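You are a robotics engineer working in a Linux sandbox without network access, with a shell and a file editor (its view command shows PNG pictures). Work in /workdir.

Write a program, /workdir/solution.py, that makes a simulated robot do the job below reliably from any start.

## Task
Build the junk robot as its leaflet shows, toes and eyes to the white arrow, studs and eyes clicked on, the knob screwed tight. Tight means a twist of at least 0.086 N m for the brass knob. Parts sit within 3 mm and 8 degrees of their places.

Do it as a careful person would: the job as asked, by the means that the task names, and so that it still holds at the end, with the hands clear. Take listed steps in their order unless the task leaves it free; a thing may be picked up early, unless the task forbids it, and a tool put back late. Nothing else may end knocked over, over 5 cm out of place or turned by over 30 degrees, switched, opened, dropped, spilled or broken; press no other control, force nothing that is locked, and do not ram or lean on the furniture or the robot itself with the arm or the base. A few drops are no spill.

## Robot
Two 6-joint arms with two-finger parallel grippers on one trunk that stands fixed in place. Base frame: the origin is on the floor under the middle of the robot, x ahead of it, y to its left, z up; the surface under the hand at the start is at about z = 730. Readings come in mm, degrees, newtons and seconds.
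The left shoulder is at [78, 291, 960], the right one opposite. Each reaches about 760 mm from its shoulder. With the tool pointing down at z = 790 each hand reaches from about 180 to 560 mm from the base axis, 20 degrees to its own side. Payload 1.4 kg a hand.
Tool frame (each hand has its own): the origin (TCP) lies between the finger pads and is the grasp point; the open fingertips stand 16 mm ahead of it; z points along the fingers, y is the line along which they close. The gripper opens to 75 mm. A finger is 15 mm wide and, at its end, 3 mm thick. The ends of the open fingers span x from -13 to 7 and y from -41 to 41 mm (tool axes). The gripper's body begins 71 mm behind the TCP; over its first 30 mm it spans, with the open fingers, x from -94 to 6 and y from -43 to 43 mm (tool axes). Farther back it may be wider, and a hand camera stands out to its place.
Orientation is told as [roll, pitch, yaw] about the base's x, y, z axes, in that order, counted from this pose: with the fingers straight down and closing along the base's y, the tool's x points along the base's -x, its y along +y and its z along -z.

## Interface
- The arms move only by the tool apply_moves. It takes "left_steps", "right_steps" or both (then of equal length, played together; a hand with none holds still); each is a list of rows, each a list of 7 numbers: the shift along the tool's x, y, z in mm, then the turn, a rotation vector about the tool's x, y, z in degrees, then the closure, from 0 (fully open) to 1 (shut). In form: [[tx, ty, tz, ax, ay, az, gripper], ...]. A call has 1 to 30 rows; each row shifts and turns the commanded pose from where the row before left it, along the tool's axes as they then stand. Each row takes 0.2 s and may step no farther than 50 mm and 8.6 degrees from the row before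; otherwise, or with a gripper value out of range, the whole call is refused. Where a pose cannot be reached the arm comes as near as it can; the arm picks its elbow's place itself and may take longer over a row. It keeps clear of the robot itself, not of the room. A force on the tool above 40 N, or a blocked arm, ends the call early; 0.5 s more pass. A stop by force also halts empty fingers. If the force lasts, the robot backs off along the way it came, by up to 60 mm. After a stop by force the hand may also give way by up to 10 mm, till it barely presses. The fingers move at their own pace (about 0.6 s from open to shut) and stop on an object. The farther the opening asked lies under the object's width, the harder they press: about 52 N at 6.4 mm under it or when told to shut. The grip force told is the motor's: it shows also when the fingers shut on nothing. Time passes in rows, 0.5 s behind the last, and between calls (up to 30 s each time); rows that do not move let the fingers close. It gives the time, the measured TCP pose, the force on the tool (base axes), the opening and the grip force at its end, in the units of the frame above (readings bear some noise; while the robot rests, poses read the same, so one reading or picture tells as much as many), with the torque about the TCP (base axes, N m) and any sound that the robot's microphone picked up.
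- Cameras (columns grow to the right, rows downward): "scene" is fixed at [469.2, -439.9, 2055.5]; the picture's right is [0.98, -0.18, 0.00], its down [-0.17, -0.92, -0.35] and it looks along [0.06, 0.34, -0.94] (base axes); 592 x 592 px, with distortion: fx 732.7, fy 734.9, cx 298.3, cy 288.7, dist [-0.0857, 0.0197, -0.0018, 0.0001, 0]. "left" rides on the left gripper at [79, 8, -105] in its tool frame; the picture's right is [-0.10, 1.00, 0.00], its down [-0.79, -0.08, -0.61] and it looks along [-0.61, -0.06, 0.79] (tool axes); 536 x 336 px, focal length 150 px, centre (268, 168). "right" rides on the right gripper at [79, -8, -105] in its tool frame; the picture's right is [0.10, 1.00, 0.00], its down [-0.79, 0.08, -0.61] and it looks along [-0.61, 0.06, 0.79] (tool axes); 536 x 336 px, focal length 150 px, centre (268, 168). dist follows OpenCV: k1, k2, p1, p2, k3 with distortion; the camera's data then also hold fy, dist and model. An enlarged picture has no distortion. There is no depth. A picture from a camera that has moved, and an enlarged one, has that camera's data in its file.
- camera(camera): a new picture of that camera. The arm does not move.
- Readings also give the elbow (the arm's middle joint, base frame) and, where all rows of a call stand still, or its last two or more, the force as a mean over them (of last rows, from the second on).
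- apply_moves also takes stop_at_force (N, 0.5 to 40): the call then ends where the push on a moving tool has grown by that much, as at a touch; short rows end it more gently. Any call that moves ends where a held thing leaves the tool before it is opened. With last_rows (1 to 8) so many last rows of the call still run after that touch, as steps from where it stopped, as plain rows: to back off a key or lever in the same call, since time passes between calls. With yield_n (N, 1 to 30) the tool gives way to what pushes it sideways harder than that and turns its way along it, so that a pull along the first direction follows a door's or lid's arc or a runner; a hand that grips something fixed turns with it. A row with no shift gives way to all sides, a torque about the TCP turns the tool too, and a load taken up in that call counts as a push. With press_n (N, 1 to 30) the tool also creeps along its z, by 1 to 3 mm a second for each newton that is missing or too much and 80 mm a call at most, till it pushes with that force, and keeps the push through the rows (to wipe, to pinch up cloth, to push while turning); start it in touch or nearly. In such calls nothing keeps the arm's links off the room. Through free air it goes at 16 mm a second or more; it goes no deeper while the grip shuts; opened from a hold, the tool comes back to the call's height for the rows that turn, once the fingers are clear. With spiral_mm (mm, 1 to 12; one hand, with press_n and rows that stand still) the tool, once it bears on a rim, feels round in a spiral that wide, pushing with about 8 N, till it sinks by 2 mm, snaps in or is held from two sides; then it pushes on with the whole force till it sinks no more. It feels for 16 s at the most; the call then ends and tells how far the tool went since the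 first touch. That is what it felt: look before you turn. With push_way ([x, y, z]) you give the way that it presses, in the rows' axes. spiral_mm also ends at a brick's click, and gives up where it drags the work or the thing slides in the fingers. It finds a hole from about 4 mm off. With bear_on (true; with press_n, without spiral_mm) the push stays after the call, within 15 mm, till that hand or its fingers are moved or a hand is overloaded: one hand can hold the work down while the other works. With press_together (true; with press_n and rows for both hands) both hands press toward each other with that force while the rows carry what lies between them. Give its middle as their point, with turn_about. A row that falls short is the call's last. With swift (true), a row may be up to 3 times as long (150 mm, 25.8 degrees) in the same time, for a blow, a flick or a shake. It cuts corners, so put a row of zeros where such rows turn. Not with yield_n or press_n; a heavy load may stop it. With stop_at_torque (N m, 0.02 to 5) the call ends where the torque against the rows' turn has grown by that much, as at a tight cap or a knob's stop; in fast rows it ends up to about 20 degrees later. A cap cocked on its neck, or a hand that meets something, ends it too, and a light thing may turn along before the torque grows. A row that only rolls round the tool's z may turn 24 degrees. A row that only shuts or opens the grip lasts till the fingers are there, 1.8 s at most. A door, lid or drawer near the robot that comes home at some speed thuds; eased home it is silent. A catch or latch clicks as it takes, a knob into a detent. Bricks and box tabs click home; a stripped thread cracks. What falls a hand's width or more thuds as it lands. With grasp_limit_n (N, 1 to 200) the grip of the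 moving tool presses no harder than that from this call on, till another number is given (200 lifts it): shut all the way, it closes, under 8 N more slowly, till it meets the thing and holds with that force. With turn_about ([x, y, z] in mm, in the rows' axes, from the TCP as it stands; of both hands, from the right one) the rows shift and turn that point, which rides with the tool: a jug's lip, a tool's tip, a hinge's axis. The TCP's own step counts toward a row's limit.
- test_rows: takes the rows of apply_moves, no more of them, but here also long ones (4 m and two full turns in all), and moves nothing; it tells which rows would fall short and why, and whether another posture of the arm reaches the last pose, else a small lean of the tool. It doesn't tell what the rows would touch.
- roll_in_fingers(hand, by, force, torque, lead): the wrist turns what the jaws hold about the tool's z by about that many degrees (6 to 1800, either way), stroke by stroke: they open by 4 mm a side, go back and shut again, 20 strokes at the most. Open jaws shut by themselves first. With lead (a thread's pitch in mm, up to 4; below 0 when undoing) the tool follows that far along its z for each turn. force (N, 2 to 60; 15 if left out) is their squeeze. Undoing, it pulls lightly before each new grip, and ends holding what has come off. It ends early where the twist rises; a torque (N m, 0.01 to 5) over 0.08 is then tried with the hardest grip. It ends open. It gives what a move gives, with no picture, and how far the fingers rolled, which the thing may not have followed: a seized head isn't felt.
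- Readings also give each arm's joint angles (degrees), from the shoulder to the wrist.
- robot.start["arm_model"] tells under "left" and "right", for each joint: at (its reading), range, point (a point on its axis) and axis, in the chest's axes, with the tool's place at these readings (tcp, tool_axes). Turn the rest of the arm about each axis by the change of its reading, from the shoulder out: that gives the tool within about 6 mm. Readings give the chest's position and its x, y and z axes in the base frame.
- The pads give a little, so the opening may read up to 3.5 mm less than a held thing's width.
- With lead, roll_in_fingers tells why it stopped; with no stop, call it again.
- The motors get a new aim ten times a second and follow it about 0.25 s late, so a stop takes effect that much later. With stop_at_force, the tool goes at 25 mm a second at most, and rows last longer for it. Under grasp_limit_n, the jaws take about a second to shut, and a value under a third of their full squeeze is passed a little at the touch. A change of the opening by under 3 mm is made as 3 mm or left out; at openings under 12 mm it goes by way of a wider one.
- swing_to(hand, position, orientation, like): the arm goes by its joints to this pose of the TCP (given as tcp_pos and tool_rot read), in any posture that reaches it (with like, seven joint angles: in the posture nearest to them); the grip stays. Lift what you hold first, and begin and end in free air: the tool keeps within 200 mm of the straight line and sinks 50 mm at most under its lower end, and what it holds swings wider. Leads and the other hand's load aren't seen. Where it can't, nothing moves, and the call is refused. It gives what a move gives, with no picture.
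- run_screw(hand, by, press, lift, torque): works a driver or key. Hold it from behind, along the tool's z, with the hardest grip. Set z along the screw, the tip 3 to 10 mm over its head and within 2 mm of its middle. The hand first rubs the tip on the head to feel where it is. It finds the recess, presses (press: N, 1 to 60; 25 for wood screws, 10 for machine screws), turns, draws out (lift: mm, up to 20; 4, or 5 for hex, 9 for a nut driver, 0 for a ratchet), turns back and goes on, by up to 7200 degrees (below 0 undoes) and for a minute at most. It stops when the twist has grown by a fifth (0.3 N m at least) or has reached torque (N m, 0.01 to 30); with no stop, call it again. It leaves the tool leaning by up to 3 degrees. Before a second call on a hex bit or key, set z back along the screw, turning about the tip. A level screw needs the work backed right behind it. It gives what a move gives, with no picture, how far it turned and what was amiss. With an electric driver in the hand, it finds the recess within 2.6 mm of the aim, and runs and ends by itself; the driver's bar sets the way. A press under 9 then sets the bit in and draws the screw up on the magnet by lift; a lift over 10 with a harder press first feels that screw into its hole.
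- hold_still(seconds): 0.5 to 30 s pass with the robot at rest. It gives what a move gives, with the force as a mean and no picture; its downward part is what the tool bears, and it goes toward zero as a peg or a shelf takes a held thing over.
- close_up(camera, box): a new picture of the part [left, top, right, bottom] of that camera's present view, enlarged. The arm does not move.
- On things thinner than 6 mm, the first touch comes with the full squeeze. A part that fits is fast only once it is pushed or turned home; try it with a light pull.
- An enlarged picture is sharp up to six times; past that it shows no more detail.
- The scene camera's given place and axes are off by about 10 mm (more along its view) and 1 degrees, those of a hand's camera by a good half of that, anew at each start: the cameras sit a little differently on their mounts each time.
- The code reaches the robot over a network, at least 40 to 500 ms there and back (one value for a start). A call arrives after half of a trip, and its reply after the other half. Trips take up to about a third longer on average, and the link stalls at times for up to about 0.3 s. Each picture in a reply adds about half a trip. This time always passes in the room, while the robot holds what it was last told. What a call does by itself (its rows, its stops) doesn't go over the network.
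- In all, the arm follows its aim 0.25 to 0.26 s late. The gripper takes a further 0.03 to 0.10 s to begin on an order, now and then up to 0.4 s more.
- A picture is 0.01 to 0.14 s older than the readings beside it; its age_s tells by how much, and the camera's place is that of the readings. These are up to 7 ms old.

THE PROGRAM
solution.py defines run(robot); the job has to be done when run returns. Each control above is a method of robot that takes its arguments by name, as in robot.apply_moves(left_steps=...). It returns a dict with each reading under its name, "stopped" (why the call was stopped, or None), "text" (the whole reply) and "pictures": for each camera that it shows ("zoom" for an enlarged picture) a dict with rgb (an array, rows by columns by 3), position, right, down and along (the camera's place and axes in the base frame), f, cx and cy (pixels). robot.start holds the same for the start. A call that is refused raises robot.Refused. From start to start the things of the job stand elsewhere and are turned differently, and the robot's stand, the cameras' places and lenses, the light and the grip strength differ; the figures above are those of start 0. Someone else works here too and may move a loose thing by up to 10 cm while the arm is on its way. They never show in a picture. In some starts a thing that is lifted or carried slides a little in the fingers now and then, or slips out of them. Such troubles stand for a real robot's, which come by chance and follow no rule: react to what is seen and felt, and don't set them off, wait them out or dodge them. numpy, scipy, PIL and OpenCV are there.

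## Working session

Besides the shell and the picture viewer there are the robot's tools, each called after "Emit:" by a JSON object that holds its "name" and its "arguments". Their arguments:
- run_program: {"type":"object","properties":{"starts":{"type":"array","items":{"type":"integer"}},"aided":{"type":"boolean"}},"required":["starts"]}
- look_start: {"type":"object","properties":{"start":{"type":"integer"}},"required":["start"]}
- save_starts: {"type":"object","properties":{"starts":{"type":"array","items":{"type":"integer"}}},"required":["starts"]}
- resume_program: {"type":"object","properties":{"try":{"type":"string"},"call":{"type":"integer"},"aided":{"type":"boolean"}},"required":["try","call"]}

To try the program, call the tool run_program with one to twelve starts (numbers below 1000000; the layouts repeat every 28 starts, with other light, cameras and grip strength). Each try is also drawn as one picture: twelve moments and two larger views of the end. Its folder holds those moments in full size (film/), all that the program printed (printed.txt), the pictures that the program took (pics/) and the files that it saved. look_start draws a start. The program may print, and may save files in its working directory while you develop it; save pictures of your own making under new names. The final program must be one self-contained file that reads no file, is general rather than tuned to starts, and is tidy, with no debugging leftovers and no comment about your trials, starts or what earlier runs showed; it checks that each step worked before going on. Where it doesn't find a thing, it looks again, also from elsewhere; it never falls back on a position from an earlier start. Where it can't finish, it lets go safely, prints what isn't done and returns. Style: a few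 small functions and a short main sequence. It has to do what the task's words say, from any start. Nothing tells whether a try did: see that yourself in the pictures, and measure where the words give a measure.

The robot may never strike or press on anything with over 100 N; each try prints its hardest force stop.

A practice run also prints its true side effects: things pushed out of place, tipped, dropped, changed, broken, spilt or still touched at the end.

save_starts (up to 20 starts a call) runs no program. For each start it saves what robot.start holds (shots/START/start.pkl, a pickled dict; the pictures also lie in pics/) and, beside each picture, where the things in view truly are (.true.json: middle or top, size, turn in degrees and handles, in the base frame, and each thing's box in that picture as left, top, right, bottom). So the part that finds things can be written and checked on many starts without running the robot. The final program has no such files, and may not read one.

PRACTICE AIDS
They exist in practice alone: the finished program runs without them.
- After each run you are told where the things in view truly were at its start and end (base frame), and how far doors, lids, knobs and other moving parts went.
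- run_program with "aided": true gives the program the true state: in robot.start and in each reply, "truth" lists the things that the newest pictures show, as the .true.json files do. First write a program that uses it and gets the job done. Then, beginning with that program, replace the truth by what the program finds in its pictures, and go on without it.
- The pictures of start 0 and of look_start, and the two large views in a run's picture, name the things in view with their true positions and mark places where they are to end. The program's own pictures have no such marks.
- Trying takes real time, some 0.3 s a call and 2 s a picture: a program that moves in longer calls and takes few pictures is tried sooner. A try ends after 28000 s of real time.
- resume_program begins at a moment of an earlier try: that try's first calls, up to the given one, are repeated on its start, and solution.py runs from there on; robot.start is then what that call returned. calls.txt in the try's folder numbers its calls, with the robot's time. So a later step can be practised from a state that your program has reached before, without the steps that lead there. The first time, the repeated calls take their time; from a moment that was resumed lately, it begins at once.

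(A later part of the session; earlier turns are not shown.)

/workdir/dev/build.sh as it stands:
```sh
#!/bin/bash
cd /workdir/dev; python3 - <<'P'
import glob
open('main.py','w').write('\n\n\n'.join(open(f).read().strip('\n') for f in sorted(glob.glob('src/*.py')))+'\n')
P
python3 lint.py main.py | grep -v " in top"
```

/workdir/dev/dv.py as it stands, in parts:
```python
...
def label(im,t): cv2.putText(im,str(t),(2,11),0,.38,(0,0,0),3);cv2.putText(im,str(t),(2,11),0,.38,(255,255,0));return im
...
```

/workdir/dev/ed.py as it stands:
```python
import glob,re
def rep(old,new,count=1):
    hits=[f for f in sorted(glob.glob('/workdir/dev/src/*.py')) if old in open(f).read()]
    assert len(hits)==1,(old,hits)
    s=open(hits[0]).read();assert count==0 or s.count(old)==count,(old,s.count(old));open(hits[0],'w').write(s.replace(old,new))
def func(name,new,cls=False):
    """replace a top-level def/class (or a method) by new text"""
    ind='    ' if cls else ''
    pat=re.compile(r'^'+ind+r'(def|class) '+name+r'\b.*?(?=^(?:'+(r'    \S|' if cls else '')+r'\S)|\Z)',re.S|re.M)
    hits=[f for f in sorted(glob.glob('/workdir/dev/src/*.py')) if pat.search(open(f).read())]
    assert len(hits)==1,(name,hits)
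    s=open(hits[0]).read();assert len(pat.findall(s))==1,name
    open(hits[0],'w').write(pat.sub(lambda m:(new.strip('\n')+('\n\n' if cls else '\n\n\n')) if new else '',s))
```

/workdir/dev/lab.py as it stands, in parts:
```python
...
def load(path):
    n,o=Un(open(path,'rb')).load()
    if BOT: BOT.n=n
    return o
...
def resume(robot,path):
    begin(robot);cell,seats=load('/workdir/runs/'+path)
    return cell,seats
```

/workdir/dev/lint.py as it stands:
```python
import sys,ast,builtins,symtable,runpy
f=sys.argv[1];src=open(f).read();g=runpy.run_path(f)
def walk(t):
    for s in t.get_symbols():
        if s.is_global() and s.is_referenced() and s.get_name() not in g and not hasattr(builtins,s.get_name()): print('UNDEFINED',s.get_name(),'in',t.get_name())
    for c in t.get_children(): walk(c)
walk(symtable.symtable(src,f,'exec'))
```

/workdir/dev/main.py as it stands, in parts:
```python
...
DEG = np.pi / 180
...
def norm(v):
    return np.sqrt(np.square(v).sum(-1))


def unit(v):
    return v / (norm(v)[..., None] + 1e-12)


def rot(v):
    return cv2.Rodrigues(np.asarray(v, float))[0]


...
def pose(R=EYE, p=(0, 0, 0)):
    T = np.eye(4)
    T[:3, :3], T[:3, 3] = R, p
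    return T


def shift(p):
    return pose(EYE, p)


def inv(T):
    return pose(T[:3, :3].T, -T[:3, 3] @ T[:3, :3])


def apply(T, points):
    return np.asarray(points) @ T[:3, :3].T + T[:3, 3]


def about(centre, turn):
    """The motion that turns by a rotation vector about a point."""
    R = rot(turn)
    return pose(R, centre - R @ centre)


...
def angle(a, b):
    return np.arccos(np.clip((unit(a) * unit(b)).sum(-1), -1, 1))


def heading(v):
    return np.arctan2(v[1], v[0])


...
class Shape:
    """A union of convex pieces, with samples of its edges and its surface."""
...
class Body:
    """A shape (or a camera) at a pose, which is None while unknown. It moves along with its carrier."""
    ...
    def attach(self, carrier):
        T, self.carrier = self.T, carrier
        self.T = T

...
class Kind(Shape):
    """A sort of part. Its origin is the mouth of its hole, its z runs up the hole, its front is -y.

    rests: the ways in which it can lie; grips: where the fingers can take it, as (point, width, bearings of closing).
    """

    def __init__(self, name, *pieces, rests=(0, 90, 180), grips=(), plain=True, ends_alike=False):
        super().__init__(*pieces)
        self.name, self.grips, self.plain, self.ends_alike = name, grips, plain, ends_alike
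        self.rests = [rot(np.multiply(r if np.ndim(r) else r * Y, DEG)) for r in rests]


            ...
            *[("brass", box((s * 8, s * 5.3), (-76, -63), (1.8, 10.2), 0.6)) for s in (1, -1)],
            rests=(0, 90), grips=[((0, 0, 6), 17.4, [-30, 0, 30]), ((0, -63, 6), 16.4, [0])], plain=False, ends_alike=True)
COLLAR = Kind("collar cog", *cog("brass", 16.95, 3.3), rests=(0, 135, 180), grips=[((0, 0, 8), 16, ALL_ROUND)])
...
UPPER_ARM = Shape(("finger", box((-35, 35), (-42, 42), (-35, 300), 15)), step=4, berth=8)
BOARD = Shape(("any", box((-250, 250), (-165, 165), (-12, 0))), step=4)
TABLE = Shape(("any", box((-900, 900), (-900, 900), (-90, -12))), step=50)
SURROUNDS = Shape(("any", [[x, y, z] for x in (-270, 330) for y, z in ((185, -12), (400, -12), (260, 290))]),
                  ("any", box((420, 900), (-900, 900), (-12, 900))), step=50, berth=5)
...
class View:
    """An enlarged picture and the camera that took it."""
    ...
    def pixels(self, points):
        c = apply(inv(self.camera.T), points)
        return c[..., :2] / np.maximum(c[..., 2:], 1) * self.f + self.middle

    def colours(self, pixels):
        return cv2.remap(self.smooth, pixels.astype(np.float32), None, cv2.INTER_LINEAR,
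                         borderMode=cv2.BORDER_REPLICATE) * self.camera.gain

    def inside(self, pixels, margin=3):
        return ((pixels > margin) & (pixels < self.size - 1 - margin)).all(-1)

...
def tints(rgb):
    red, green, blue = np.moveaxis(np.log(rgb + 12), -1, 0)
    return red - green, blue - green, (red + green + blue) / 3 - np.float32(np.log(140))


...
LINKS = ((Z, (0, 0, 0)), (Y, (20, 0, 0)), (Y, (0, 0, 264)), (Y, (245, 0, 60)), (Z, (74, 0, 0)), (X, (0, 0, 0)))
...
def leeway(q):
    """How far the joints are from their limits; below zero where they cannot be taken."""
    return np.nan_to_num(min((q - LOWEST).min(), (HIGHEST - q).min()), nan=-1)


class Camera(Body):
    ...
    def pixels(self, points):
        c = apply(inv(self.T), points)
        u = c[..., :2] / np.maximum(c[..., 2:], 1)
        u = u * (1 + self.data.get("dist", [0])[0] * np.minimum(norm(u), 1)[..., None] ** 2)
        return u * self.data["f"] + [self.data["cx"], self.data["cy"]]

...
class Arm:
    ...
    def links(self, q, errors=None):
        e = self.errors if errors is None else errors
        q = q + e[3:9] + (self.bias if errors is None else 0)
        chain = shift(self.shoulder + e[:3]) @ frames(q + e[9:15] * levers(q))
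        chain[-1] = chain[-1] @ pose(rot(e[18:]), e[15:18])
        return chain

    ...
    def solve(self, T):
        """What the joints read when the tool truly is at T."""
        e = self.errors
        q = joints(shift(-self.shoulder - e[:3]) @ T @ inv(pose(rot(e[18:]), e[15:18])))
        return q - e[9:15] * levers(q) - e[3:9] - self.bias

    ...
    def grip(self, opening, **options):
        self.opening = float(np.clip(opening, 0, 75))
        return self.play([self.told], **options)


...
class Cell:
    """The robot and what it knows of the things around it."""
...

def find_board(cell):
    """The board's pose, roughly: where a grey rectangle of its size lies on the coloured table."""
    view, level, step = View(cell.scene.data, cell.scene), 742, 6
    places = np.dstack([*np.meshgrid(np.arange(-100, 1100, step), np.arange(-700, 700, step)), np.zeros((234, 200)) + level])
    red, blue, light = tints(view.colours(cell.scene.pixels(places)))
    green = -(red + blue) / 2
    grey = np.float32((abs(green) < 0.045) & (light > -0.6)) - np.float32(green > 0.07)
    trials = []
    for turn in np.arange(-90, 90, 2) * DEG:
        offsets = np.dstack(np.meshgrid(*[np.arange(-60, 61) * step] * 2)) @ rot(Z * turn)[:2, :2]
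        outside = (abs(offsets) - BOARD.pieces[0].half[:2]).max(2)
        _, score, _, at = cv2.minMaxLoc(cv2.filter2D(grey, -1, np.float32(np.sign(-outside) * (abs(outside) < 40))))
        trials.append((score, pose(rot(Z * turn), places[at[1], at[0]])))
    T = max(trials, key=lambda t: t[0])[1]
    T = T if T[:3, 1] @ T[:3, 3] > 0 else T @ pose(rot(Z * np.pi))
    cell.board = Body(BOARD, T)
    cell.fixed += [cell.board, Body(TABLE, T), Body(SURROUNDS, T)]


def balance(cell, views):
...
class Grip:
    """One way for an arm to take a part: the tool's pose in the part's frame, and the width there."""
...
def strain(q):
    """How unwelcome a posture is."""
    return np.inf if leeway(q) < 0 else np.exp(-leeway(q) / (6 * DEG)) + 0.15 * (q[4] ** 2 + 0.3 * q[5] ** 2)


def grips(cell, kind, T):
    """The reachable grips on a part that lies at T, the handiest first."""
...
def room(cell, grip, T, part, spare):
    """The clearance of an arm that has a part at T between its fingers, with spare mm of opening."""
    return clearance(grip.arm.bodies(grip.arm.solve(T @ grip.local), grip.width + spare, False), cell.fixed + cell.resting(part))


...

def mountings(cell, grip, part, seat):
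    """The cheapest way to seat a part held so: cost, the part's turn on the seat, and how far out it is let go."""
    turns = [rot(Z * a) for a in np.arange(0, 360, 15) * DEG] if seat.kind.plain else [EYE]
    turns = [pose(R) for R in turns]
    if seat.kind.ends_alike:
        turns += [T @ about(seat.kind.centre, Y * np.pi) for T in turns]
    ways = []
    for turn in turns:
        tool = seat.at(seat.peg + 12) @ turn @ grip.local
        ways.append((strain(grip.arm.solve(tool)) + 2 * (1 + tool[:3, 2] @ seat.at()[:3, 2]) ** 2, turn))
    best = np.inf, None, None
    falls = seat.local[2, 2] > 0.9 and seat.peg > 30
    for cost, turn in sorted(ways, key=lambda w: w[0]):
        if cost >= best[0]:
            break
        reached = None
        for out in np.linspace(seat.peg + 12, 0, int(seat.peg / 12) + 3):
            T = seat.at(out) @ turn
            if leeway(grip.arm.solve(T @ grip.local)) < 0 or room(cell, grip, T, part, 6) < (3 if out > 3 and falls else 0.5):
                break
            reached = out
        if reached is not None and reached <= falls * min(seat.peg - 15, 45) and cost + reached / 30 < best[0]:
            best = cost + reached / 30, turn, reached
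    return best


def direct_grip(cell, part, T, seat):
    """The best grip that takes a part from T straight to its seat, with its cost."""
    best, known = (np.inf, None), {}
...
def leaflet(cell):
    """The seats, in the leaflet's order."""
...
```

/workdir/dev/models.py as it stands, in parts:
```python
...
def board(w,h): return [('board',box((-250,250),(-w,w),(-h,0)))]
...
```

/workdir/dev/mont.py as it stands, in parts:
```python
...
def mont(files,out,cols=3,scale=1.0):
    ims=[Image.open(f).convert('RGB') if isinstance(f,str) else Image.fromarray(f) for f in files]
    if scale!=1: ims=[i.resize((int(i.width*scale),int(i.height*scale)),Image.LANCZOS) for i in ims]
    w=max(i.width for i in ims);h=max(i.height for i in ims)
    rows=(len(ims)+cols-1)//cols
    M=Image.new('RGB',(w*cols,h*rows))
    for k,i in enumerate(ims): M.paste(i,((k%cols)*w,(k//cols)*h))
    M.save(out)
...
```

Emit:
{"name": "resume_program", "arguments": {"try": "012_start0", "call": 139, "aided": true}}

```text
start 0: the program ran to its end; ended at 314 s after 42 calls; force stops 0; side effects: none; picture: runs/014_start0/film.png
truly, at the start (base frame, mm): iron stand middle [527.0, 32.0, 791.0], turned -45.0 degrees; copper shoe middle [354.0, 74.0, 748.0], turned 114.0 degrees; red cotton reel middle [620.0, -73.0, 758.0], turned -46.0 degrees; china bead middle [343.0, -118.0, 737.0], turned -143.0 degrees; copper shoe middle [319.0, -8.0, 748.0], turned -26.0 degrees; red cotton reel middle [400.0, -66.0, 758.0], turned 38.0 degrees; china bead middle [450.0, -124.0, 749.0], turned -87.0 degrees; tea tin middle [414.0, 258.0, 824.0], turned 136.0 degrees; spring arm middle [553.0, -69.0, 748.0], turned 131.0 degrees; spring arm middle [739.0, -52.0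, 748.0], turned -161.0 degrees; red cog middle [395.0, 45.0, 748.0], turned 138.0 degrees; collar cog middle [426.0, 122.0, 748.0], turned -45.0 degrees; spice tin middle [660.0, 7.0, 760.0], turned -45.0 degrees; bell dome middle [370.0, 175.0, 753.0], turned -45.0 degrees; blue bead middle [482.0, 124.0, 749.0], turned -31.0 degrees; shoulder stud middle [269.0, 78.0, 748.0], turned -45.0 degrees
truly, at the end (base frame, mm): iron stand middle [517.0, 29.0, 791.0], turned -86.0 degrees; copper shoe middle [354.0, 74.0, 748.0], turned 114.0 degrees; red cotton reel middle [620.0, -73.0, 758.0], turned -46.0 degrees; china bead middle [343.0, -118.0, 737.0], turned -143.0 degrees; copper shoe middle [319.0, -8.0, 748.0], turned -26.0 degrees; red cotton reel middle [400.0, -66.0, 758.0], turned 38.0 degrees; china bead middle [450.0, -124.0, 749.0], turned -87.0 degrees; tea tin middle [414.0, 258.0, 824.0], turned 136.0 degrees; spring arm middle [553.0, -69.0, 748.0], turned 131.0 degrees; spring arm middle [739.0, -52.0, 748.0], turned -161.0 degrees; red cog middle [395.0, 45.0, 748.0], turned 138.0 degrees; collar cog middle [426.0, 122.0, 748.0], turned -45.0 degrees; spice tin middle [660.0, 7.0, 760.0], turned -45.0 degrees; bell dome middle [370.0, 175.0, 753.0], turned -45.0 degrees; blue bead middle [482.0, 124.0, 749.0], turned -31.0 degrees; shoulder stud middle [269.0, 78.0, 748.0], turned -45.0 degrees
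#150 found brass knob 0.51 [ 585.55 -182.09  753.05] 0.0
#155   sees 0.72 0.82 [-0.05 -0.21  0.   -0.    0.   -0.35]
#157   sees 0.68 0.82 [-0.63  0.36  0.   -0.    0.   -0.1 ]
#159   trim 1 [-0.45  0.51 -0.57]
#160   gap 43.8 44 [ 0.1 -1.   0. ]
#162 -15 [-1.04  0.51 -0.33 -0.08 -0.32  1.34] [-1.6 -1.1 -0.7] [0.01, -0.18, 0.09] 43.5
#163 -30 [-1.77  1.3  -0.21 -0.38  0.07  1.61] [-0.6 -1.9  0.9] [0.0, -0.03, 0.24] 43.5
#164 -45 [-1.65  0.75 -0.16 -0.43  0.24  1.25] [0.  0.8 0.7] [0.01, -0.04, 0.16] 43.5
#165 10 [-2.38  0.26 -9.42 -0.34  0.53  0.91] [ 2.9  2.6 -3. ] [-0.24, 0.03, 0.07] 43.5
#167 20 [ -4.43  -0.3  -18.73  -0.35   1.13   0.33] [ 3.2  2.9 -4. ] [-0.04, -0.1, 0.02] 43.5
#169 30 [ -6.42  -1.95 -28.1   -0.48   1.94  -0.1 ] [ 2.3  0.4 -6.4] [0.16, -0.19, -0.07] 43.5
#171 40 [-11.14  -5.66 -36.84  -1.41   3.34  -0.25] [ 4.2  3.7 -8.4] [0.29, -0.25, -0.07] 43.5
#173 10 [-11.36  -6.46  -9.65  -0.83   2.68  -0.23] [-4.  -2.3  1.2] [0.27, 0.01, -0.09] 43.5
#175 0 [-8.05 -3.43 -0.35 -0.89  2.08  0.19] [-1.7 -0.7  4. ] [0.26, 0.14, 0.14] 43.5
clock: 294.1
left_tcp_pos: [111.4, 486.2, 1020.0]
left_tool_rot: [-0.3, -20.8, 75.0]
left_contact_force: [0.3, -0.6, 0.4]
left_moment: [0.01, 0.0, 0.02]
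left_finger_gap: 70.1
left_grasp_force: 0.0
left_joint angles: [-74.8, -25.9, 0.0, 115.2, 69.9, 89.8, 0.2]
left_elbow: [34.9, 207.7, 1197.0]
right_tcp_pos: [516.4, 35.8, 780.4]
right_tool_rot: [3.2, -44.4, -4.3]
right_contact_force: [-1.7, -0.7, 4.0]
right_moment: [0.26, 0.14, 0.14]
right_finger_gap: 43.5
right_grasp_force: 50.3
right_joint angles: [41.9, 54.5, 0.0, 78.6, 10.6, 117.8, 35.6]
right_elbow: [235.0, -143.0, 1113.0]
right joints allow a turn about the tool's z of: [80.0, -150.0]
chest position: [-0.2, -0.2, 960.2]
chest axes: [[1.0, 0.0, 0.0002], [0.0, 1.0, 0.0001], [-0.0002, -0.0001, 1.0]]
```

```bash
cd /workdir/dev
python3 - <<'E'
import json,glob,numpy as np
for k in range(14):
    f=glob.glob(f'../shots/{k}/**/*scene*.true.json',recursive=True)
    if not f: print(k,'none');continue
    D=json.load(open(f[0]))
    if k==0: print(str(D)[:500])
    L=D if isinstance(D,list) else D.get('things',D)
    print(k,[(t['name'][:5],t.get('middle'),t.get('turn')) for t in L if t['name'] in('iron stand','tea tin')])
E
```

```text
{'time_s': 0.0, 'things': [{'name': 'iron stand', 'centre': [527.0, 32.0, 791.0], 'size': [124.0, 124.0, 98.0], 'yaw': -45.0, 'tilt': 0, 'foot_top_z': [742.0, 840.0], 'box': [247, 263, 312, 326]}, {'name': 'copper shoe', 'centre': [354.0, 74.0, 748.0], 'size': [25.0, 46.0, 12.0], 'yaw': 114.0, 'tilt': 0, 'foot_top_z': [742.0, 754.0]}, {'name': 'red cotton reel', 'centre': [620.0, -73.0, 758.0], 'size': [26.0, 26.0, 32.0], 'yaw': -46.0, 'tilt': 0, 'foot_top_z': [742.0, 774.0], 'box': [332, 327, 3
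0 [('iron ', None, None), ('tea t', None, None)]
1 [('iron ', None, None), ('tea t', None, None)]
2 [('iron ', None, None), ('tea t', None, None)]
3 [('iron ', None, None), ('tea t', None, None)]
4 [('iron ', None, None), ('tea t', None, None)]
5 [('iron ', None, None), ('tea t', None, None)]
6 [('iron ', None, None), ('tea t', None, None)]
7 [('iron ', None, None), ('tea t', None, None)]
8 [('iron ', None, None), ('tea t', None, None)]
9 [('iron ', None, None), ('tea t', None, None)]
10 [('iron ', None, None), ('tea t', None, None)]
11 [('iron ', None, None), ('tea t', None, None)]
12 [('iron ', None, None), ('tea t', None, None)]
13 [('iron ', None, None), ('tea t', None, None)]
```

```bash
cd /workdir/dev; python3 - <<'E'
import json,glob,numpy as np
for k in range(14):
    f=glob.glob(f'../shots/{k}/**/*scene*.true.json',recursive=True)
    L=json.load(open(f[0]))['things']
    print(k,[(t['centre'][:2],t['yaw']) for t in L if t['name'] in('iron stand','tea tin')],[(t['name'].split()[-1],t['tilt']) for t in L if t['tilt'] and t['name']!='spice tin'], 'far',max(int(min(np.hypot(t['centre'][0]-60,t['centre'][1]-s) for s in(300,-300))) for t in L))
E
cat > t_feas.py <<'E'
from lab import *
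cell,seats=load('../runs/012_start0/ck139.pkl')
for a in cell.arms: a.errors*=0
stand=cell.parts[0]
for pos in eval(sys.argv[1]):
    for p in cell.parts[1:]: p.carrier=None;p.local=None
    yaw=heading(np.array([60,0])-pos[:2])+np.pi/2+pos[2]*DEG
    stand.T=pose(rot(Z*yaw),[*pos[:2],742]);print('stand',pos)
    for b in cell.fixed[1:]: b.T=pose(b.T[:3,:3],np.array([*pos[:2],742])-b.T[:3,1]*50)
    for s in seats:
        part=next(p for p in cell.parts if p.shape is s.kind and p.T is None);line=''
        for arm in cell.arms:
            for gi,(point,width,bearings) in enumerate(s.kind.grips[:1]):
                line+=' '+arm.side[0]+':'
                for lean in np.arange(-30,91,15)*DEG:
                    cs=[]
                    for b in [0] if bearings is None else np.r_[bearings,np.add(bearings,180)]:
                        R=rot(Z*(b+90)*DEG)@rot(-Y*lean)@DOWN;pad=[3*-R[2,0]-.5,0,11 if point[2]<15 else 4]
                        tool=pose(R,np.array(point)-R@pad);tool=shift(Z*max(0,1.8-apply(tool,box((-7,6),(0,),(16,)))[:,2].min()))@tool
                        cs.append(mountings(cell,Grip(arm,tool,width,0),part,s)[0])
                    line+=' %3.1f'%min(cs) if min(cs)<9 else '  - '
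        print('%-14s'%s.kind.name,line);part.T=s.at();part.attach(s.host)
E
python3 t_feas.py "[(500,60,0)]"
```

```text
0 [([527.0, 32.0], -45.0), ([414.0, 258.0], 136.0)] [('bead', 180)] far 722
1 [([456.0, 103.0], -45.0), ([357.0, 313.0], 129.0)] [('shoe', 31), ('bead', 35)] far 674
2 [([440.0, 114.0], -46.0), ([369.0, 293.0], -46.0)] [('arm', 12)] far 617
3 [([491.0, 138.0], -45.0), ([417.0, 315.0], -45.0)] [('arm', 11)] far 733
4 [([437.0, 185.0], -132.0), ([382.0, 351.0], -45.0)] [('shoe', 30), ('arm', 11)] far 659
5 [([436.0, 101.0], -5.0), ([382.0, 280.0], -45.0)] [('bead', 90), ('arm', 61)] far 655
6 [([530.0, 196.0], -151.0), ([453.0, 351.0], -45.0)] [('arm', 12)] far 731
7 [([439.0, 117.0], -45.0), ([364.0, 294.0], -45.0)] [('shoe', 30), ('arm', 12)] far 604
8 [([456.0, 103.0], -45.0), ([382.0, 280.0], -45.0)] [('bead', 49), ('arm', 11)] far 723
9 [([444.0, 118.0], -44.0), ([366.0, 294.0], -44.0)] [('shoe', 26), ('reel', 90)] far 659
10 [([456.0, 103.0], -45.0), ([382.0, 280.0], -45.0)] [('shoe', 24), ('arm', 14)] far 658
11 [([423.0, 135.0], -44.0), ([359.0, 290.0], 131.0)] [('shoe', 35)] far 621
12 [([473.0, 153.0], 56.0), ([350.0, 340.0], 118.0)] [('arm', 5)] far 724
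13 [([443.0, 182.0], -46.0), ([373.0, 361.0], -46.0)] [('shoe', 29)] far 616
stand (500, 60, 0)
copper shoe     l:  -   -   -  0.4 0.1 0.2 1.4  -   -  r:  -   -   -   -  0.3 0.2 1.4  -   - 
copper shoe     l:  -   -   -  0.5 0.1 0.2 1.4  -   -  r:  -   -   -   -  0.1 0.2 1.3  -   - 
red reel        l: 1.7 0.3 0.5 0.0 0.0 0.2 0.5 2.3  -  r:  -   -   -   -  0.5 0.2 0.5 2.3  - 
red reel        l: 1.1 0.4 1.5 0.3 0.1 0.2 0.6 2.3  -  r: 1.2  -   -   -  0.1 0.2 0.5 2.3  - 
china bead      l: 0.5 0.3 0.5 0.0 0.0 0.2 0.5 1.8  -  r:  -   -   -   -  0.2 0.2 0.5 1.4  - 
china bead      l: 0.3 0.4 0.9 0.2 0.0 0.2 0.5 1.8  -  r: 1.1  -   -   -  0.1 0.2 0.5 1.4  - 
tea tin         l:  -   -   -   -  0.1 0.2 0.6 1.2 2.2 r:  -   -   -   -   -  0.2 0.6 1.2 2.1
shoulder stud   l: 0.3 0.5  -  0.3 0.1 0.2 0.5 1.1 2.4 r:  -   -   -   -   -  0.2 0.5 1.1 2.1
shoulder stud   l: 0.4  -   -   -   -  0.2 0.5 1.1 2.3 r: 0.9  -   -   -   -  0.2 0.5 1.1 2.2
red cog         l: 0.1 0.1  -   -   -  1.1  -  2.0  -  r: 0.1 0.1 1.0  -   -   -  1.0  -   - 
spring arm      l:  -   -   -   -   -  0.6 1.0  -   -  r:  -   -   -   -   -   -   -   -   - 
spring arm      l:  -   -   -   -   -   -   -   -  2.3 r: 0.2 0.5  -  0.6 0.4 0.5 0.9 1.7  - 
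collar cog      l:  -   -   -   -  0.5 0.2 0.5 1.1 2.1 r:  -   -   -   -   -  0.2 0.5 1.1 2.0
spice tin       l:  -   -   -   -   -  0.2 0.6 1.2 2.1 r:  -   -   -   -   -  0.9 0.6 1.2 2.1
eye             l: 0.1 0.1 0.7  -  1.0 0.8 1.0 2.2  -  r: 0.1 0.1 0.2 0.4 0.4 0.5 1.0 2.2 2.7
eye             l: 0.4 0.4 0.5 0.8 0.7 0.6 0.9  -   -  r: 0.1 0.1 0.4 0.5 0.4 0.6 1.1  -  2.8
bell dome       l:  -   -   -   -  0.1 0.2 0.5 1.1 2.0 r:  -   -   -   -   -  0.2 0.5 1.1 2.0
blue bead       l:  -   -   -   -  0.1 0.2 0.5 1.1 2.0 r:  -   -   -   -   -  0.2 0.5 1.1 2.0
brass knob      l:  -   -   -   -  0.1 0.2 0.5 1.1 2.0 r:  -   -   -   -   -  0.2 0.5 1.1 2.0
```

```bash
cd /workdir/dev; cat > t_feas.py <<'E'
from lab import *
class Fake:
    def __init__(s,k): s.start=pickle.load(open(f'../shots/{k}/start.pkl','rb'))
for k in eval(sys.argv[1]):
  cell=Cell(Fake(k));find_board(cell);seats=leaflet(cell);stand=cell.parts[0]
  pos=np.array(json.load(open(glob.glob(f'../shots/{k}/**/*scene*.true.json',recursive=True)[0]))['things'][0]['centre'])
  print('start',k,pos,apply(inv(cell.board.T),pos),heading(cell.board.T[:,0])/DEG)
  for d in eval(sys.argv[2]):
    for p in cell.parts[1:]: p.carrier=None;p.local=None
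    yaw=heading(np.array([60,0])-pos[:2])+np.pi/2+d*DEG
    stand.T=pose(rot(Z*yaw),[*pos[:2],742])
    for s in seats:
        part=next(p for p in cell.parts if p.shape is s.kind and p.T is None);line=''
        for arm in cell.arms if s.kind in eval(sys.argv[3]) else ():
            for gi,(point,width,bearings) in enumerate(s.kind.grips[:1]):
                line+=' '+arm.side[0]+':'
                for lean in np.arange(-30,50,15)*DEG:
                    cs=[]
                    for b in [0] if bearings is None else np.r_[bearings,np.add(bearings,180)]:
                        R=rot(Z*(b+90)*DEG)@rot(-Y*lean)@DOWN;pad=[3*-R[2,0]-.5,0,11 if point[2]<15 else 4]
                        tool=pose(R,np.array(point)-R@pad);tool=shift(Z*max(0,1.8-apply(tool,box((-7,6),(0,),(16,)))[:,2].min()))@tool
                        cs.append(mountings(cell,Grip(arm,tool,width,0),part,s)[0])
                    line+='%d'%min(9,min(cs)*5) if min(cs)<9 else '-'
        if line: print(d,s.kind.name.split()[-1],line,end=' | ')
        part.T=s.at();part.attach(s.host)
    print()
E
python3 t_feas.py "[0,1,4,6,11]" "[-10,0,10,20,30]" "[COG,LIMB]"; python3 t_feas.py "range(14)" "[]" "[]"
```

```text
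start 0 [527.  32. 791.] [ 5.66 40.41 49.  ] -46.0
-10 cog  l:00---- r:002334 | -10 arm  l:------ r:------ | -10 arm  l:------ r:012--- | 
0 cog  l:00---- r:004--6 | 0 arm  l:------ r:------ | 0 arm  l:------ r:12--22 | 
10 cog  l:003433 r:00---6 | 10 arm  l:01---- r:------ | 10 arm  l:------ r:14-411 | 
20 cog  l:014222 r:00---5 | 20 arm  l:00---- r:------ | 20 arm  l:------ r:-----2 | 
30 cog  l:12-312 r:00---- | 30 arm  l:00---- r:------ | 30 arm  l:------ r:------ | 
start 1 [456. 103. 791.] [-5.43 27.49 49.  ] -46.0
-10 cog  l:00---- r:00---- | -10 arm  l:1----1 r:------ | -10 arm  l:------ r:013--- | 
0 cog  l:01---- r:00---- | 0 arm  l:11--23 r:------ | 0 arm  l:------ r:12-322 | 
10 cog  l:11--22 r:00---- | 10 arm  l:01---- r:------ | 10 arm  l:------ r:14-411 | 
20 cog  l:13-312 r:00---6 | 20 arm  l:01---- r:------ | 20 arm  l:------ r:-----2 | 
30 cog  l:2--211 r:00---- | 30 arm  l:01---- r:------ | 30 arm  l:------ r:------ | 
start 4 [437. 185. 791.] [-24.79  38.62  49.  ] -44.0
-10 cog  l:01---- r:00---2 | -10 arm  l:14---1 r:------ | -10 arm  l:------ r:114--4 | 
0 cog  l:11---3 r:00---3 | 0 arm  l:12-312 r:------ | 0 arm  l:------ r:12-312 | 
10 cog  l:12-312 r:00--54 | 10 arm  l:11---- r:------ | 10 arm  l:------ r:2----3 | 
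20 cog  l:15-211 r:00--4- | 20 arm  l:11---- r:------ | 20 arm  l:------ r:------ | 
30 cog  l:---211 r:00--4- | 30 arm  l:13---- r:------ | 30 arm  l:------ r:------ | 
start 6 [530. 196. 791.] [-21.19  82.41  49.  ] -44.0
-10 cog  l:00---- r:000112 | -10 arm  l:------ r:------ | -10 arm  l:------ r:113--4 | 
0 cog  l:00---- r:000123 | 0 arm  l:-----2 r:------ | 0 arm  l:------ r:4----- | 
10 cog  l:01-423 r:000223 | 10 arm  l:01---- r:------ | 10 arm  l:------ r:------ | 
20 cog  l:11-212 r:000222 | 20 arm  l:00---- r:------ | 20 arm  l:------ r:------ | 
30 cog  l:13-311 r:000222 | 30 arm  l:00---- r:------ | 30 arm  l:------ r:------ | 
start 11 [423. 135. 791.] [ 268.34 -590.26   49.  ] -134.0
-10 cog  l:------ r:------ | -10 arm  l:13-211 r:------ | -10 arm  l:------ r:------ | 
0 cog  l:------ r:------ | 0 arm  l:11--22 r:------ | 0 arm  l:------ r:------ | 
10 cog  l:------ r:------ | 10 arm  l:11---- r:------ | 10 arm  l:------ r:------ | 
20 cog  l:------ r:------ | 20 arm  l:11---- r:------ | 20 arm  l:------ r:------ | 
30 cog  l:------ r:------ | 30 arm  l:14---- r:------ | 30 arm  l:------ r:------ | 
start 0 [527.  32. 791.] [ 5.66 40.41 49.  ] -46.0
start 1 [456. 103. 791.] [-5.43 27.49 49.  ] -46.0
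start 2 [440. 114. 791.] [-3.77 53.68 49.  ] -46.0
start 3 [491. 138. 791.] [-18.21  30.09  49.  ] -46.0
start 4 [437. 185. 791.] [-24.79  38.62  49.  ] -44.0
start 5 [436. 101. 791.] [-13.    24.98  49.  ] -44.0
start 6 [530. 196. 791.] [-21.19  82.41  49.  ] -44.0
start 7 [439. 117. 791.] [ 6.03 59.51 49.  ] -46.0
start 8 [456. 103. 791.] [ 3.2  19.15 49.  ] -46.0
start 9 [444. 118. 791.] [-2.68  8.53 49.  ] -44.0
start 10 [456. 103. 791.] [20.02 27.93 49.  ] -46.0
start 11 [423. 135. 791.] [ 268.34 -590.26   49.  ] -134.0
start 12 [473. 153. 791.] [-18.93  49.84  49.  ] -44.0
start 13 [443. 182. 791.] [-19.79  39.97  49.  ] -46.0
```

```bash
cd /workdir/dev; cat > t2.py <<'E'
from lab import *
class Fake:
    def __init__(s,k): s.start=pickle.load(open(f'../shots/{k}/start.pkl','rb'))
ims=[]
for k in eval(sys.argv[1]):
    cell=Cell(Fake(k));find_board(cell);im=cell.scene.data['rgb'].copy()
    cv2.polylines(im,[np.int32(cell.scene.pixels(apply(cell.board.T,[[-250,-165,0],[250,-165,0],[250,165,0],[-250,165,0]])))],True,(255,0,0),2)
    ims.append(label(cv2.resize(im,(200,200),interpolation=cv2.INTER_AREA),k))
mont(ims,'../tmp/a.png',7)
E
ls ../shots; python3 t2.py "range(14)"
```

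```text
0
1
10
11
12
13
2
3
4
5
6
7
8
9
```

View /workdir/tmp/a.png

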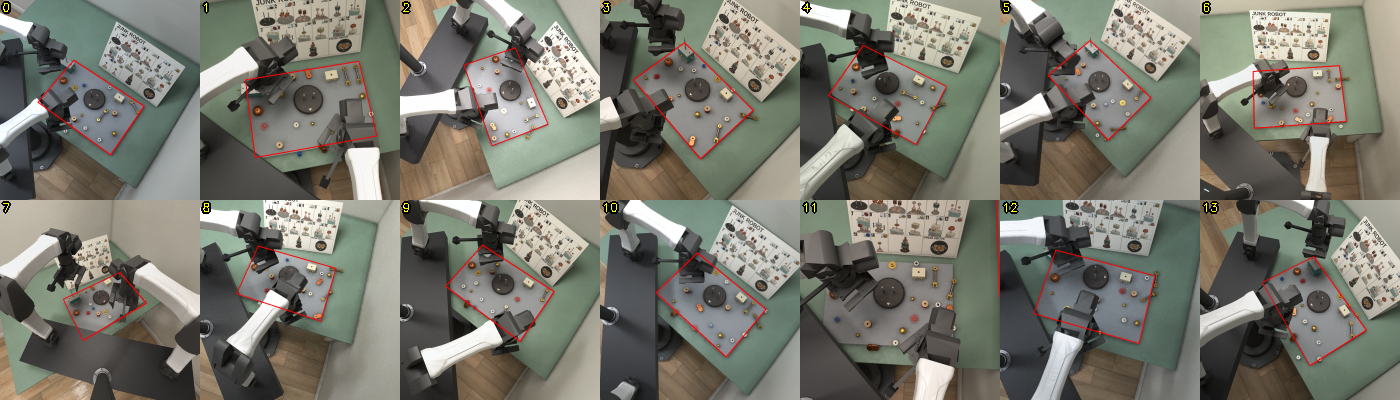

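Emit:
{"name": "save_starts", "arguments": {"starts": [28,29,30,31,32,33,34,35,36,37,38,39,40,41,56,57,58,59,60,61]}}

```text
shots/28: start.pkl, pics/000_scene.true.json, pics/000_right.true.json, pics/000_left.true.json
shots/29: start.pkl, pics/000_scene.true.json, pics/000_right.true.json, pics/000_left.true.json
shots/30: start.pkl, pics/000_scene.true.json, pics/000_right.true.json, pics/000_left.true.json
shots/31: start.pkl, pics/000_scene.true.json, pics/000_right.true.json, pics/000_left.true.json
shots/32: start.pkl, pics/000_scene.true.json, pics/000_right.true.json, pics/000_left.true.json
shots/33: start.pkl, pics/000_scene.true.json, pics/000_right.true.json, pics/000_left.true.json
shots/34: start.pkl, pics/000_scene.true.json, pics/000_right.true.json, pics/000_left.true.json
shots/35: start.pkl, pics/000_scene.true.json, pics/000_right.true.json, pics/000_left.true.json
shots/36: start.pkl, pics/000_scene.true.json, pics/000_right.true.json, pics/000_left.true.json
shots/37: start.pkl, pics/000_scene.true.json, pics/000_right.true.json, pics/000_left.true.json
shots/38: start.pkl, pics/000_scene.true.json, pics/000_right.true.json, pics/000_left.true.json
shots/39: start.pkl, pics/000_scene.true.json, pics/000_right.true.json, pics/000_left.true.json
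shots/40: start.pkl, pics/000_scene.true.json, pics/000_right.true.json, pics/000_left.true.json
shots/41: start.pkl, pics/000_scene.true.json, pics/000_right.true.json, pics/000_left.true.json
shots/56: start.pkl, pics/000_scene.true.json, pics/000_right.true.json, pics/000_left.true.json
shots/57: start.pkl, pics/000_scene.true.json, pics/000_right.true.json, pics/000_left.true.json
shots/58: start.pkl, pics/000_scene.true.json, pics/000_right.true.json, pics/000_left.true.json
shots/59: start.pkl, pics/000_scene.true.json, pics/000_right.true.json, pics/000_left.true.json
shots/60: start.pkl, pics/000_scene.true.json, pics/000_right.true.json, pics/000_left.true.json
shots/61: start.pkl, pics/000_scene.true.json, pics/000_right.true.json, pics/000_left.true.json
```

```bash
cd /workdir/dev; python3 - <<'E'
from ed import *
func('find_board','''
def find_board(cell):
    """The board's pose, roughly: where a grey rectangle of its size lies on the green table."""
    view, step = View(cell.scene.data, cell.scene), 6
    places = np.dstack(np.meshgrid(np.arange(50, 900, step), np.arange(-450, 550, step), BOARD_LEVEL))
    red, blue, light = tints(view.colours(cell.scene.pixels(places)))
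    green, lit = -(red + blue) / 2, (light > -0.7) & view.inside(cell.scene.pixels(places))
    grey = np.float32(np.sign(np.percentile(green[lit], 90) - 0.065 - green) * lit)
    trials = []
    for turn in np.arange(-90, 90, 2) * DEG:
        offsets = np.dstack(np.meshgrid(*[np.arange(-60, 61) * step] * 2)) @ rot(Z * turn)[:2, :2]
        outside = (abs(offsets) - BOARD.pieces[0].half[:2]).max(2)
        _, score, _, at = cv2.minMaxLoc(cv2.filter2D(grey, -1, np.select([abs(outside + 20) < 20, abs(outside - 20) < 20], [1.0, -1.0])))
        trials.append((score, pose(rot(Z * turn), places[at[1], at[0]])))
    T = max(trials, key=lambda t: t[0])[1]
    T = T if T[:3, 1] @ T[:3, 3] > 0 else T @ pose(rot(Z * np.pi))
    cell.board = Body(BOARD, T)
    cell.fixed += [cell.board, Body(TABLE, T), Body(SURROUNDS, T)]
''')
rep('''BOARD = Shape(''','''BOARD_LEVEL = 742
BOARD = Shape(''')
E
./build.sh; sed -i "s/(200,200)/(160,160)/;s/a.png',7/a.png',9/" t2.py; python3 t2.py "[*range(14),*range(28,42),*range(56,62)]"
```

```text
(no output)
```

View /workdir/tmp/a.png

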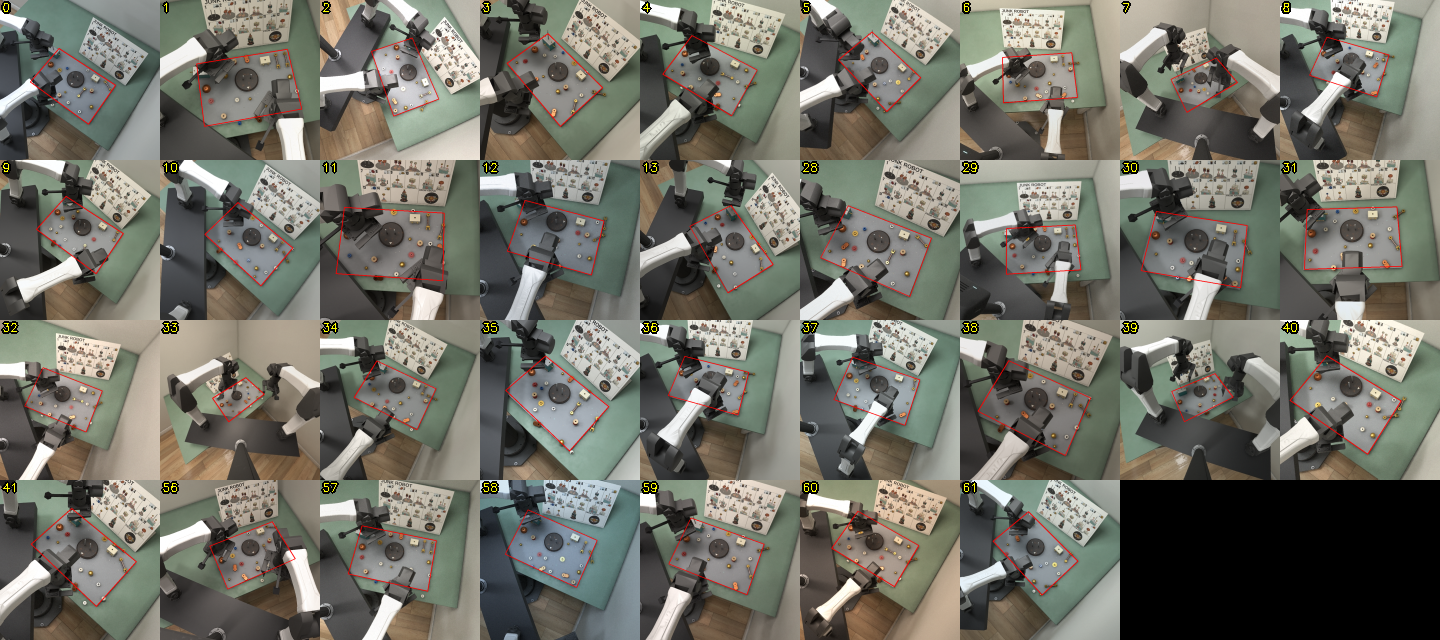

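```bash
cd /workdir/dev; python3 - <<'E'
from ed import *
rep('''    rests: the ways in which it can lie; grips: where the fingers can take it, as (point, width, bearings of closing).
    """

    def __init__(self, name, *pieces, rests=(0, 90, 180), grips=(), plain=True, ends_alike=False):
        super().__init__(*pieces)
        self.name, self.grips, self.plain, self.ends_alike = name, grips, plain, ends_alike
''','''    rests: the ways in which it can lie; grips: where the fingers can take it, as (point, width, bearings of closing);
    plain: it has no front; swing: by how many degrees it may be turned on its peg when it is let go.
    """

    def __init__(self, name, *pieces, rests=(0, 90, 180), grips=(), plain=True, ends_alike=False, swing=0):
        super().__init__(*pieces)
        self.name, self.grips, self.plain, self.ends_alike = name, grips, plain, ends_alike
        self.swing = 180 if plain else swing
''')
rep("plain=False, ends_alike=True)","\n            plain=False, ends_alike=True, swing=90)")
rep("[0])], \n","[0])],\n")
func('sway','''
    def sway(self, q, point):
        """How a point (in the tool's frame) moves with each joint."""
        chain = self.links(q)
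        axes = [T[:3, :3] @ axis for T, (axis, _) in zip(chain, LINKS)]
        return np.cross(axes, apply(chain[-1], point) - chain[:-1, :3, 3])

    def stroke(self, q, point, way):
        """The one joint that moves a point most nearly that way: its turn for a mm, and the way it truly goes."""
        sway = self.sway(q, point)
        n = np.argmax(abs(sway @ way) / (norm(sway) + 25))
        sense = np.sign(sway[n] @ way)
        return np.eye(6)[n] * sense / norm(sway[n]), unit(sway[n]) * sense
''',cls=True)
func('mountings','''
def mountings(cell, grip, part, seat):
    """The cheapest way to seat a part held so: cost, the part's turn on the seat, and how far out it is let go."""
    arm, axis, ways = grip.arm, seat.at()[:3, 2], []
    for spin in np.arange(-seat.kind.swing, seat.kind.swing + 1, 15) * DEG:
        for flip in (0, np.pi)[:1 + seat.kind.ends_alike]:
            turn = pose(rot(Z * spin)) @ about(seat.kind.centre, Y * flip)
            tool = seat.at(seat.peg + 12) @ turn @ grip.local
            q = arm.solve(tool)
            if leeway(q) > 0:
                askew = angle(arm.stroke(q, inv(turn @ grip.local)[:3, 3], axis)[1], axis)
                swing = 0 if seat.kind.plain else abs(spin)
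                ways.append((strain(q) + 2 * (1 + tool[:3, 2] @ axis) ** 2 + 3 * askew ** 2 + 0.4 * swing, turn))
    best = np.inf, None, None
    falls = seat.local[2, 2] > 0.9 and seat.peg > 30
    for cost, turn in sorted(ways, key=lambda w: w[0]):
        if cost >= best[0]:
            break
        reached = None
        for out in np.linspace(seat.peg + 12, 0, int(seat.peg / 12) + 3):
            T = seat.at(out) @ turn
            if leeway(arm.solve(T @ grip.local)) < 0 or room(cell, grip, T, part, 6) < (3 if out > 3 and falls else 0.5):
                break
            reached = out
        if reached is not None and reached <= falls * min(seat.peg - 15, 45) and cost + reached / 30 < best[0]:
            best = cost + reached / 30, turn, reached
    return best
''')
E
./build.sh; python3 t_feas.py "[0,1,4,6]" "[10,20,30,40]" "[COG,LIMB,EYEBALL]" | sed 's/ r:------//g;s/ l:------//g'
```

```text
start 0 [527.  32. 791.] [ 4.22 41.8  49.  ] -46.0
10 cog  l:899999 r:99---9 | 10 arm  l:789-99 | 10 arm  r:25-522 | 10 eye  l:999999 r:999999 | 10 eye  l:-99999 r:999999 | 
20 cog  l:569667 r:99---9 | 20 arm  l:99--99 | 20 arm  r:4---32 | 20 eye  l:668767 r:999999 | 20 eye  l:-68666 r:999999 | 
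30 cog  l:34-534 r:99---- | 30 arm  l:99---- r:-----4 | 30 arm  r:-----3 | 30 eye  l:34-544 r:999999 | 30 eye  l:-4-534 r:999-99 | 
40 cog  l:2--622 r:99---- | 40 arm  l:99---- r:5---42 | 40 arm  r:-----7 | 40 eye  l:2--422 r:999999 | 40 eye  l:4--622 r:999999 | 
start 1 [456. 103. 791.] [-6.87 28.88 49.  ] -46.0
10 cog  l:66--77 r:99---- | 10 arm  l:99---9 | 10 arm  r:25-522 | 10 eye  l:679978 r:999-99 | 10 eye  l:-9-777 r:999999 | 
20 cog  l:36-544 r:99---9 | 20 arm  l:99---- | 20 arm  r:4---32 | 20 eye  l:46-644 r:999999 | 20 eye  l:-5-644 r:999-99 | 
30 cog  l:3--322 r:99---- | 30 arm  l:99---- r:-----3 | 30 arm  r:-----3 | 30 eye  l:3--322 r:999-9- | 30 eye  l:---622 r:999-9- | 
40 cog  l:----11 r:99---9 | 40 arm  l:99---- r:----42 | 40 arm  r:-----7 | 40 eye  l:----11 r:999-99 | 40 eye  l:----22 r:999999 | 
start 4 [437. 185. 791.] [-23.24  34.96  49.  ] -46.0
10 cog  l:57-766 r:99--99 | 10 arm  l:99---- | 10 arm  r:2---32 | 10 eye  l:67-867 r:999999 | 10 eye  l:-9-766 r:999999 | 
20 cog  l:37-433 r:99--9- | 20 arm  l:99---- | 20 arm  r:6----3 | 20 eye  l:47-534 r:999999 | 20 eye  l:-8-734 r:999999 | 
30 cog  l:---312 r:99--9- | 30 arm  l:99---- | 30 arm  r:-----8 | 30 eye  l:4--422 r:999999 | 30 eye  l:---522 r:999999 | 
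40 cog  l:----11 r:99--99 | 40 arm  l:9----- r:3----2 | 40 arm  | 40 eye  l:----11 r:999999 | 40 eye  l:----21 r:999999 | 
start 6 [530. 196. 791.] [-22.58  83.85  49.  ] -44.0
10 cog  l:88-999 r:999999 | 10 arm  l:78-999 | 10 arm  r:3----4 | 10 eye  l:999999 r:999999 | 10 eye  l:999999 r:999999 | 
20 cog  l:55-656 r:999999 | 20 arm  l:99---9 | 20 arm  r:6----- | 20 eye  l:56-666 r:999999 | 20 eye  l:-6-656 r:999999 | 
30 cog  l:35-433 r:999999 | 30 arm  l:99---- r:5----- | 30 arm  | 30 eye  l:35-534 r:999999 | 30 eye  l:-5-633 r:999999 | 
40 cog  l:3--512 r:999999 | 40 arm  l:99---- r:38---4 | 40 arm  | 40 eye  l:3--422 r:999999 | 40 eye  l:---522 r:999999 | 
```

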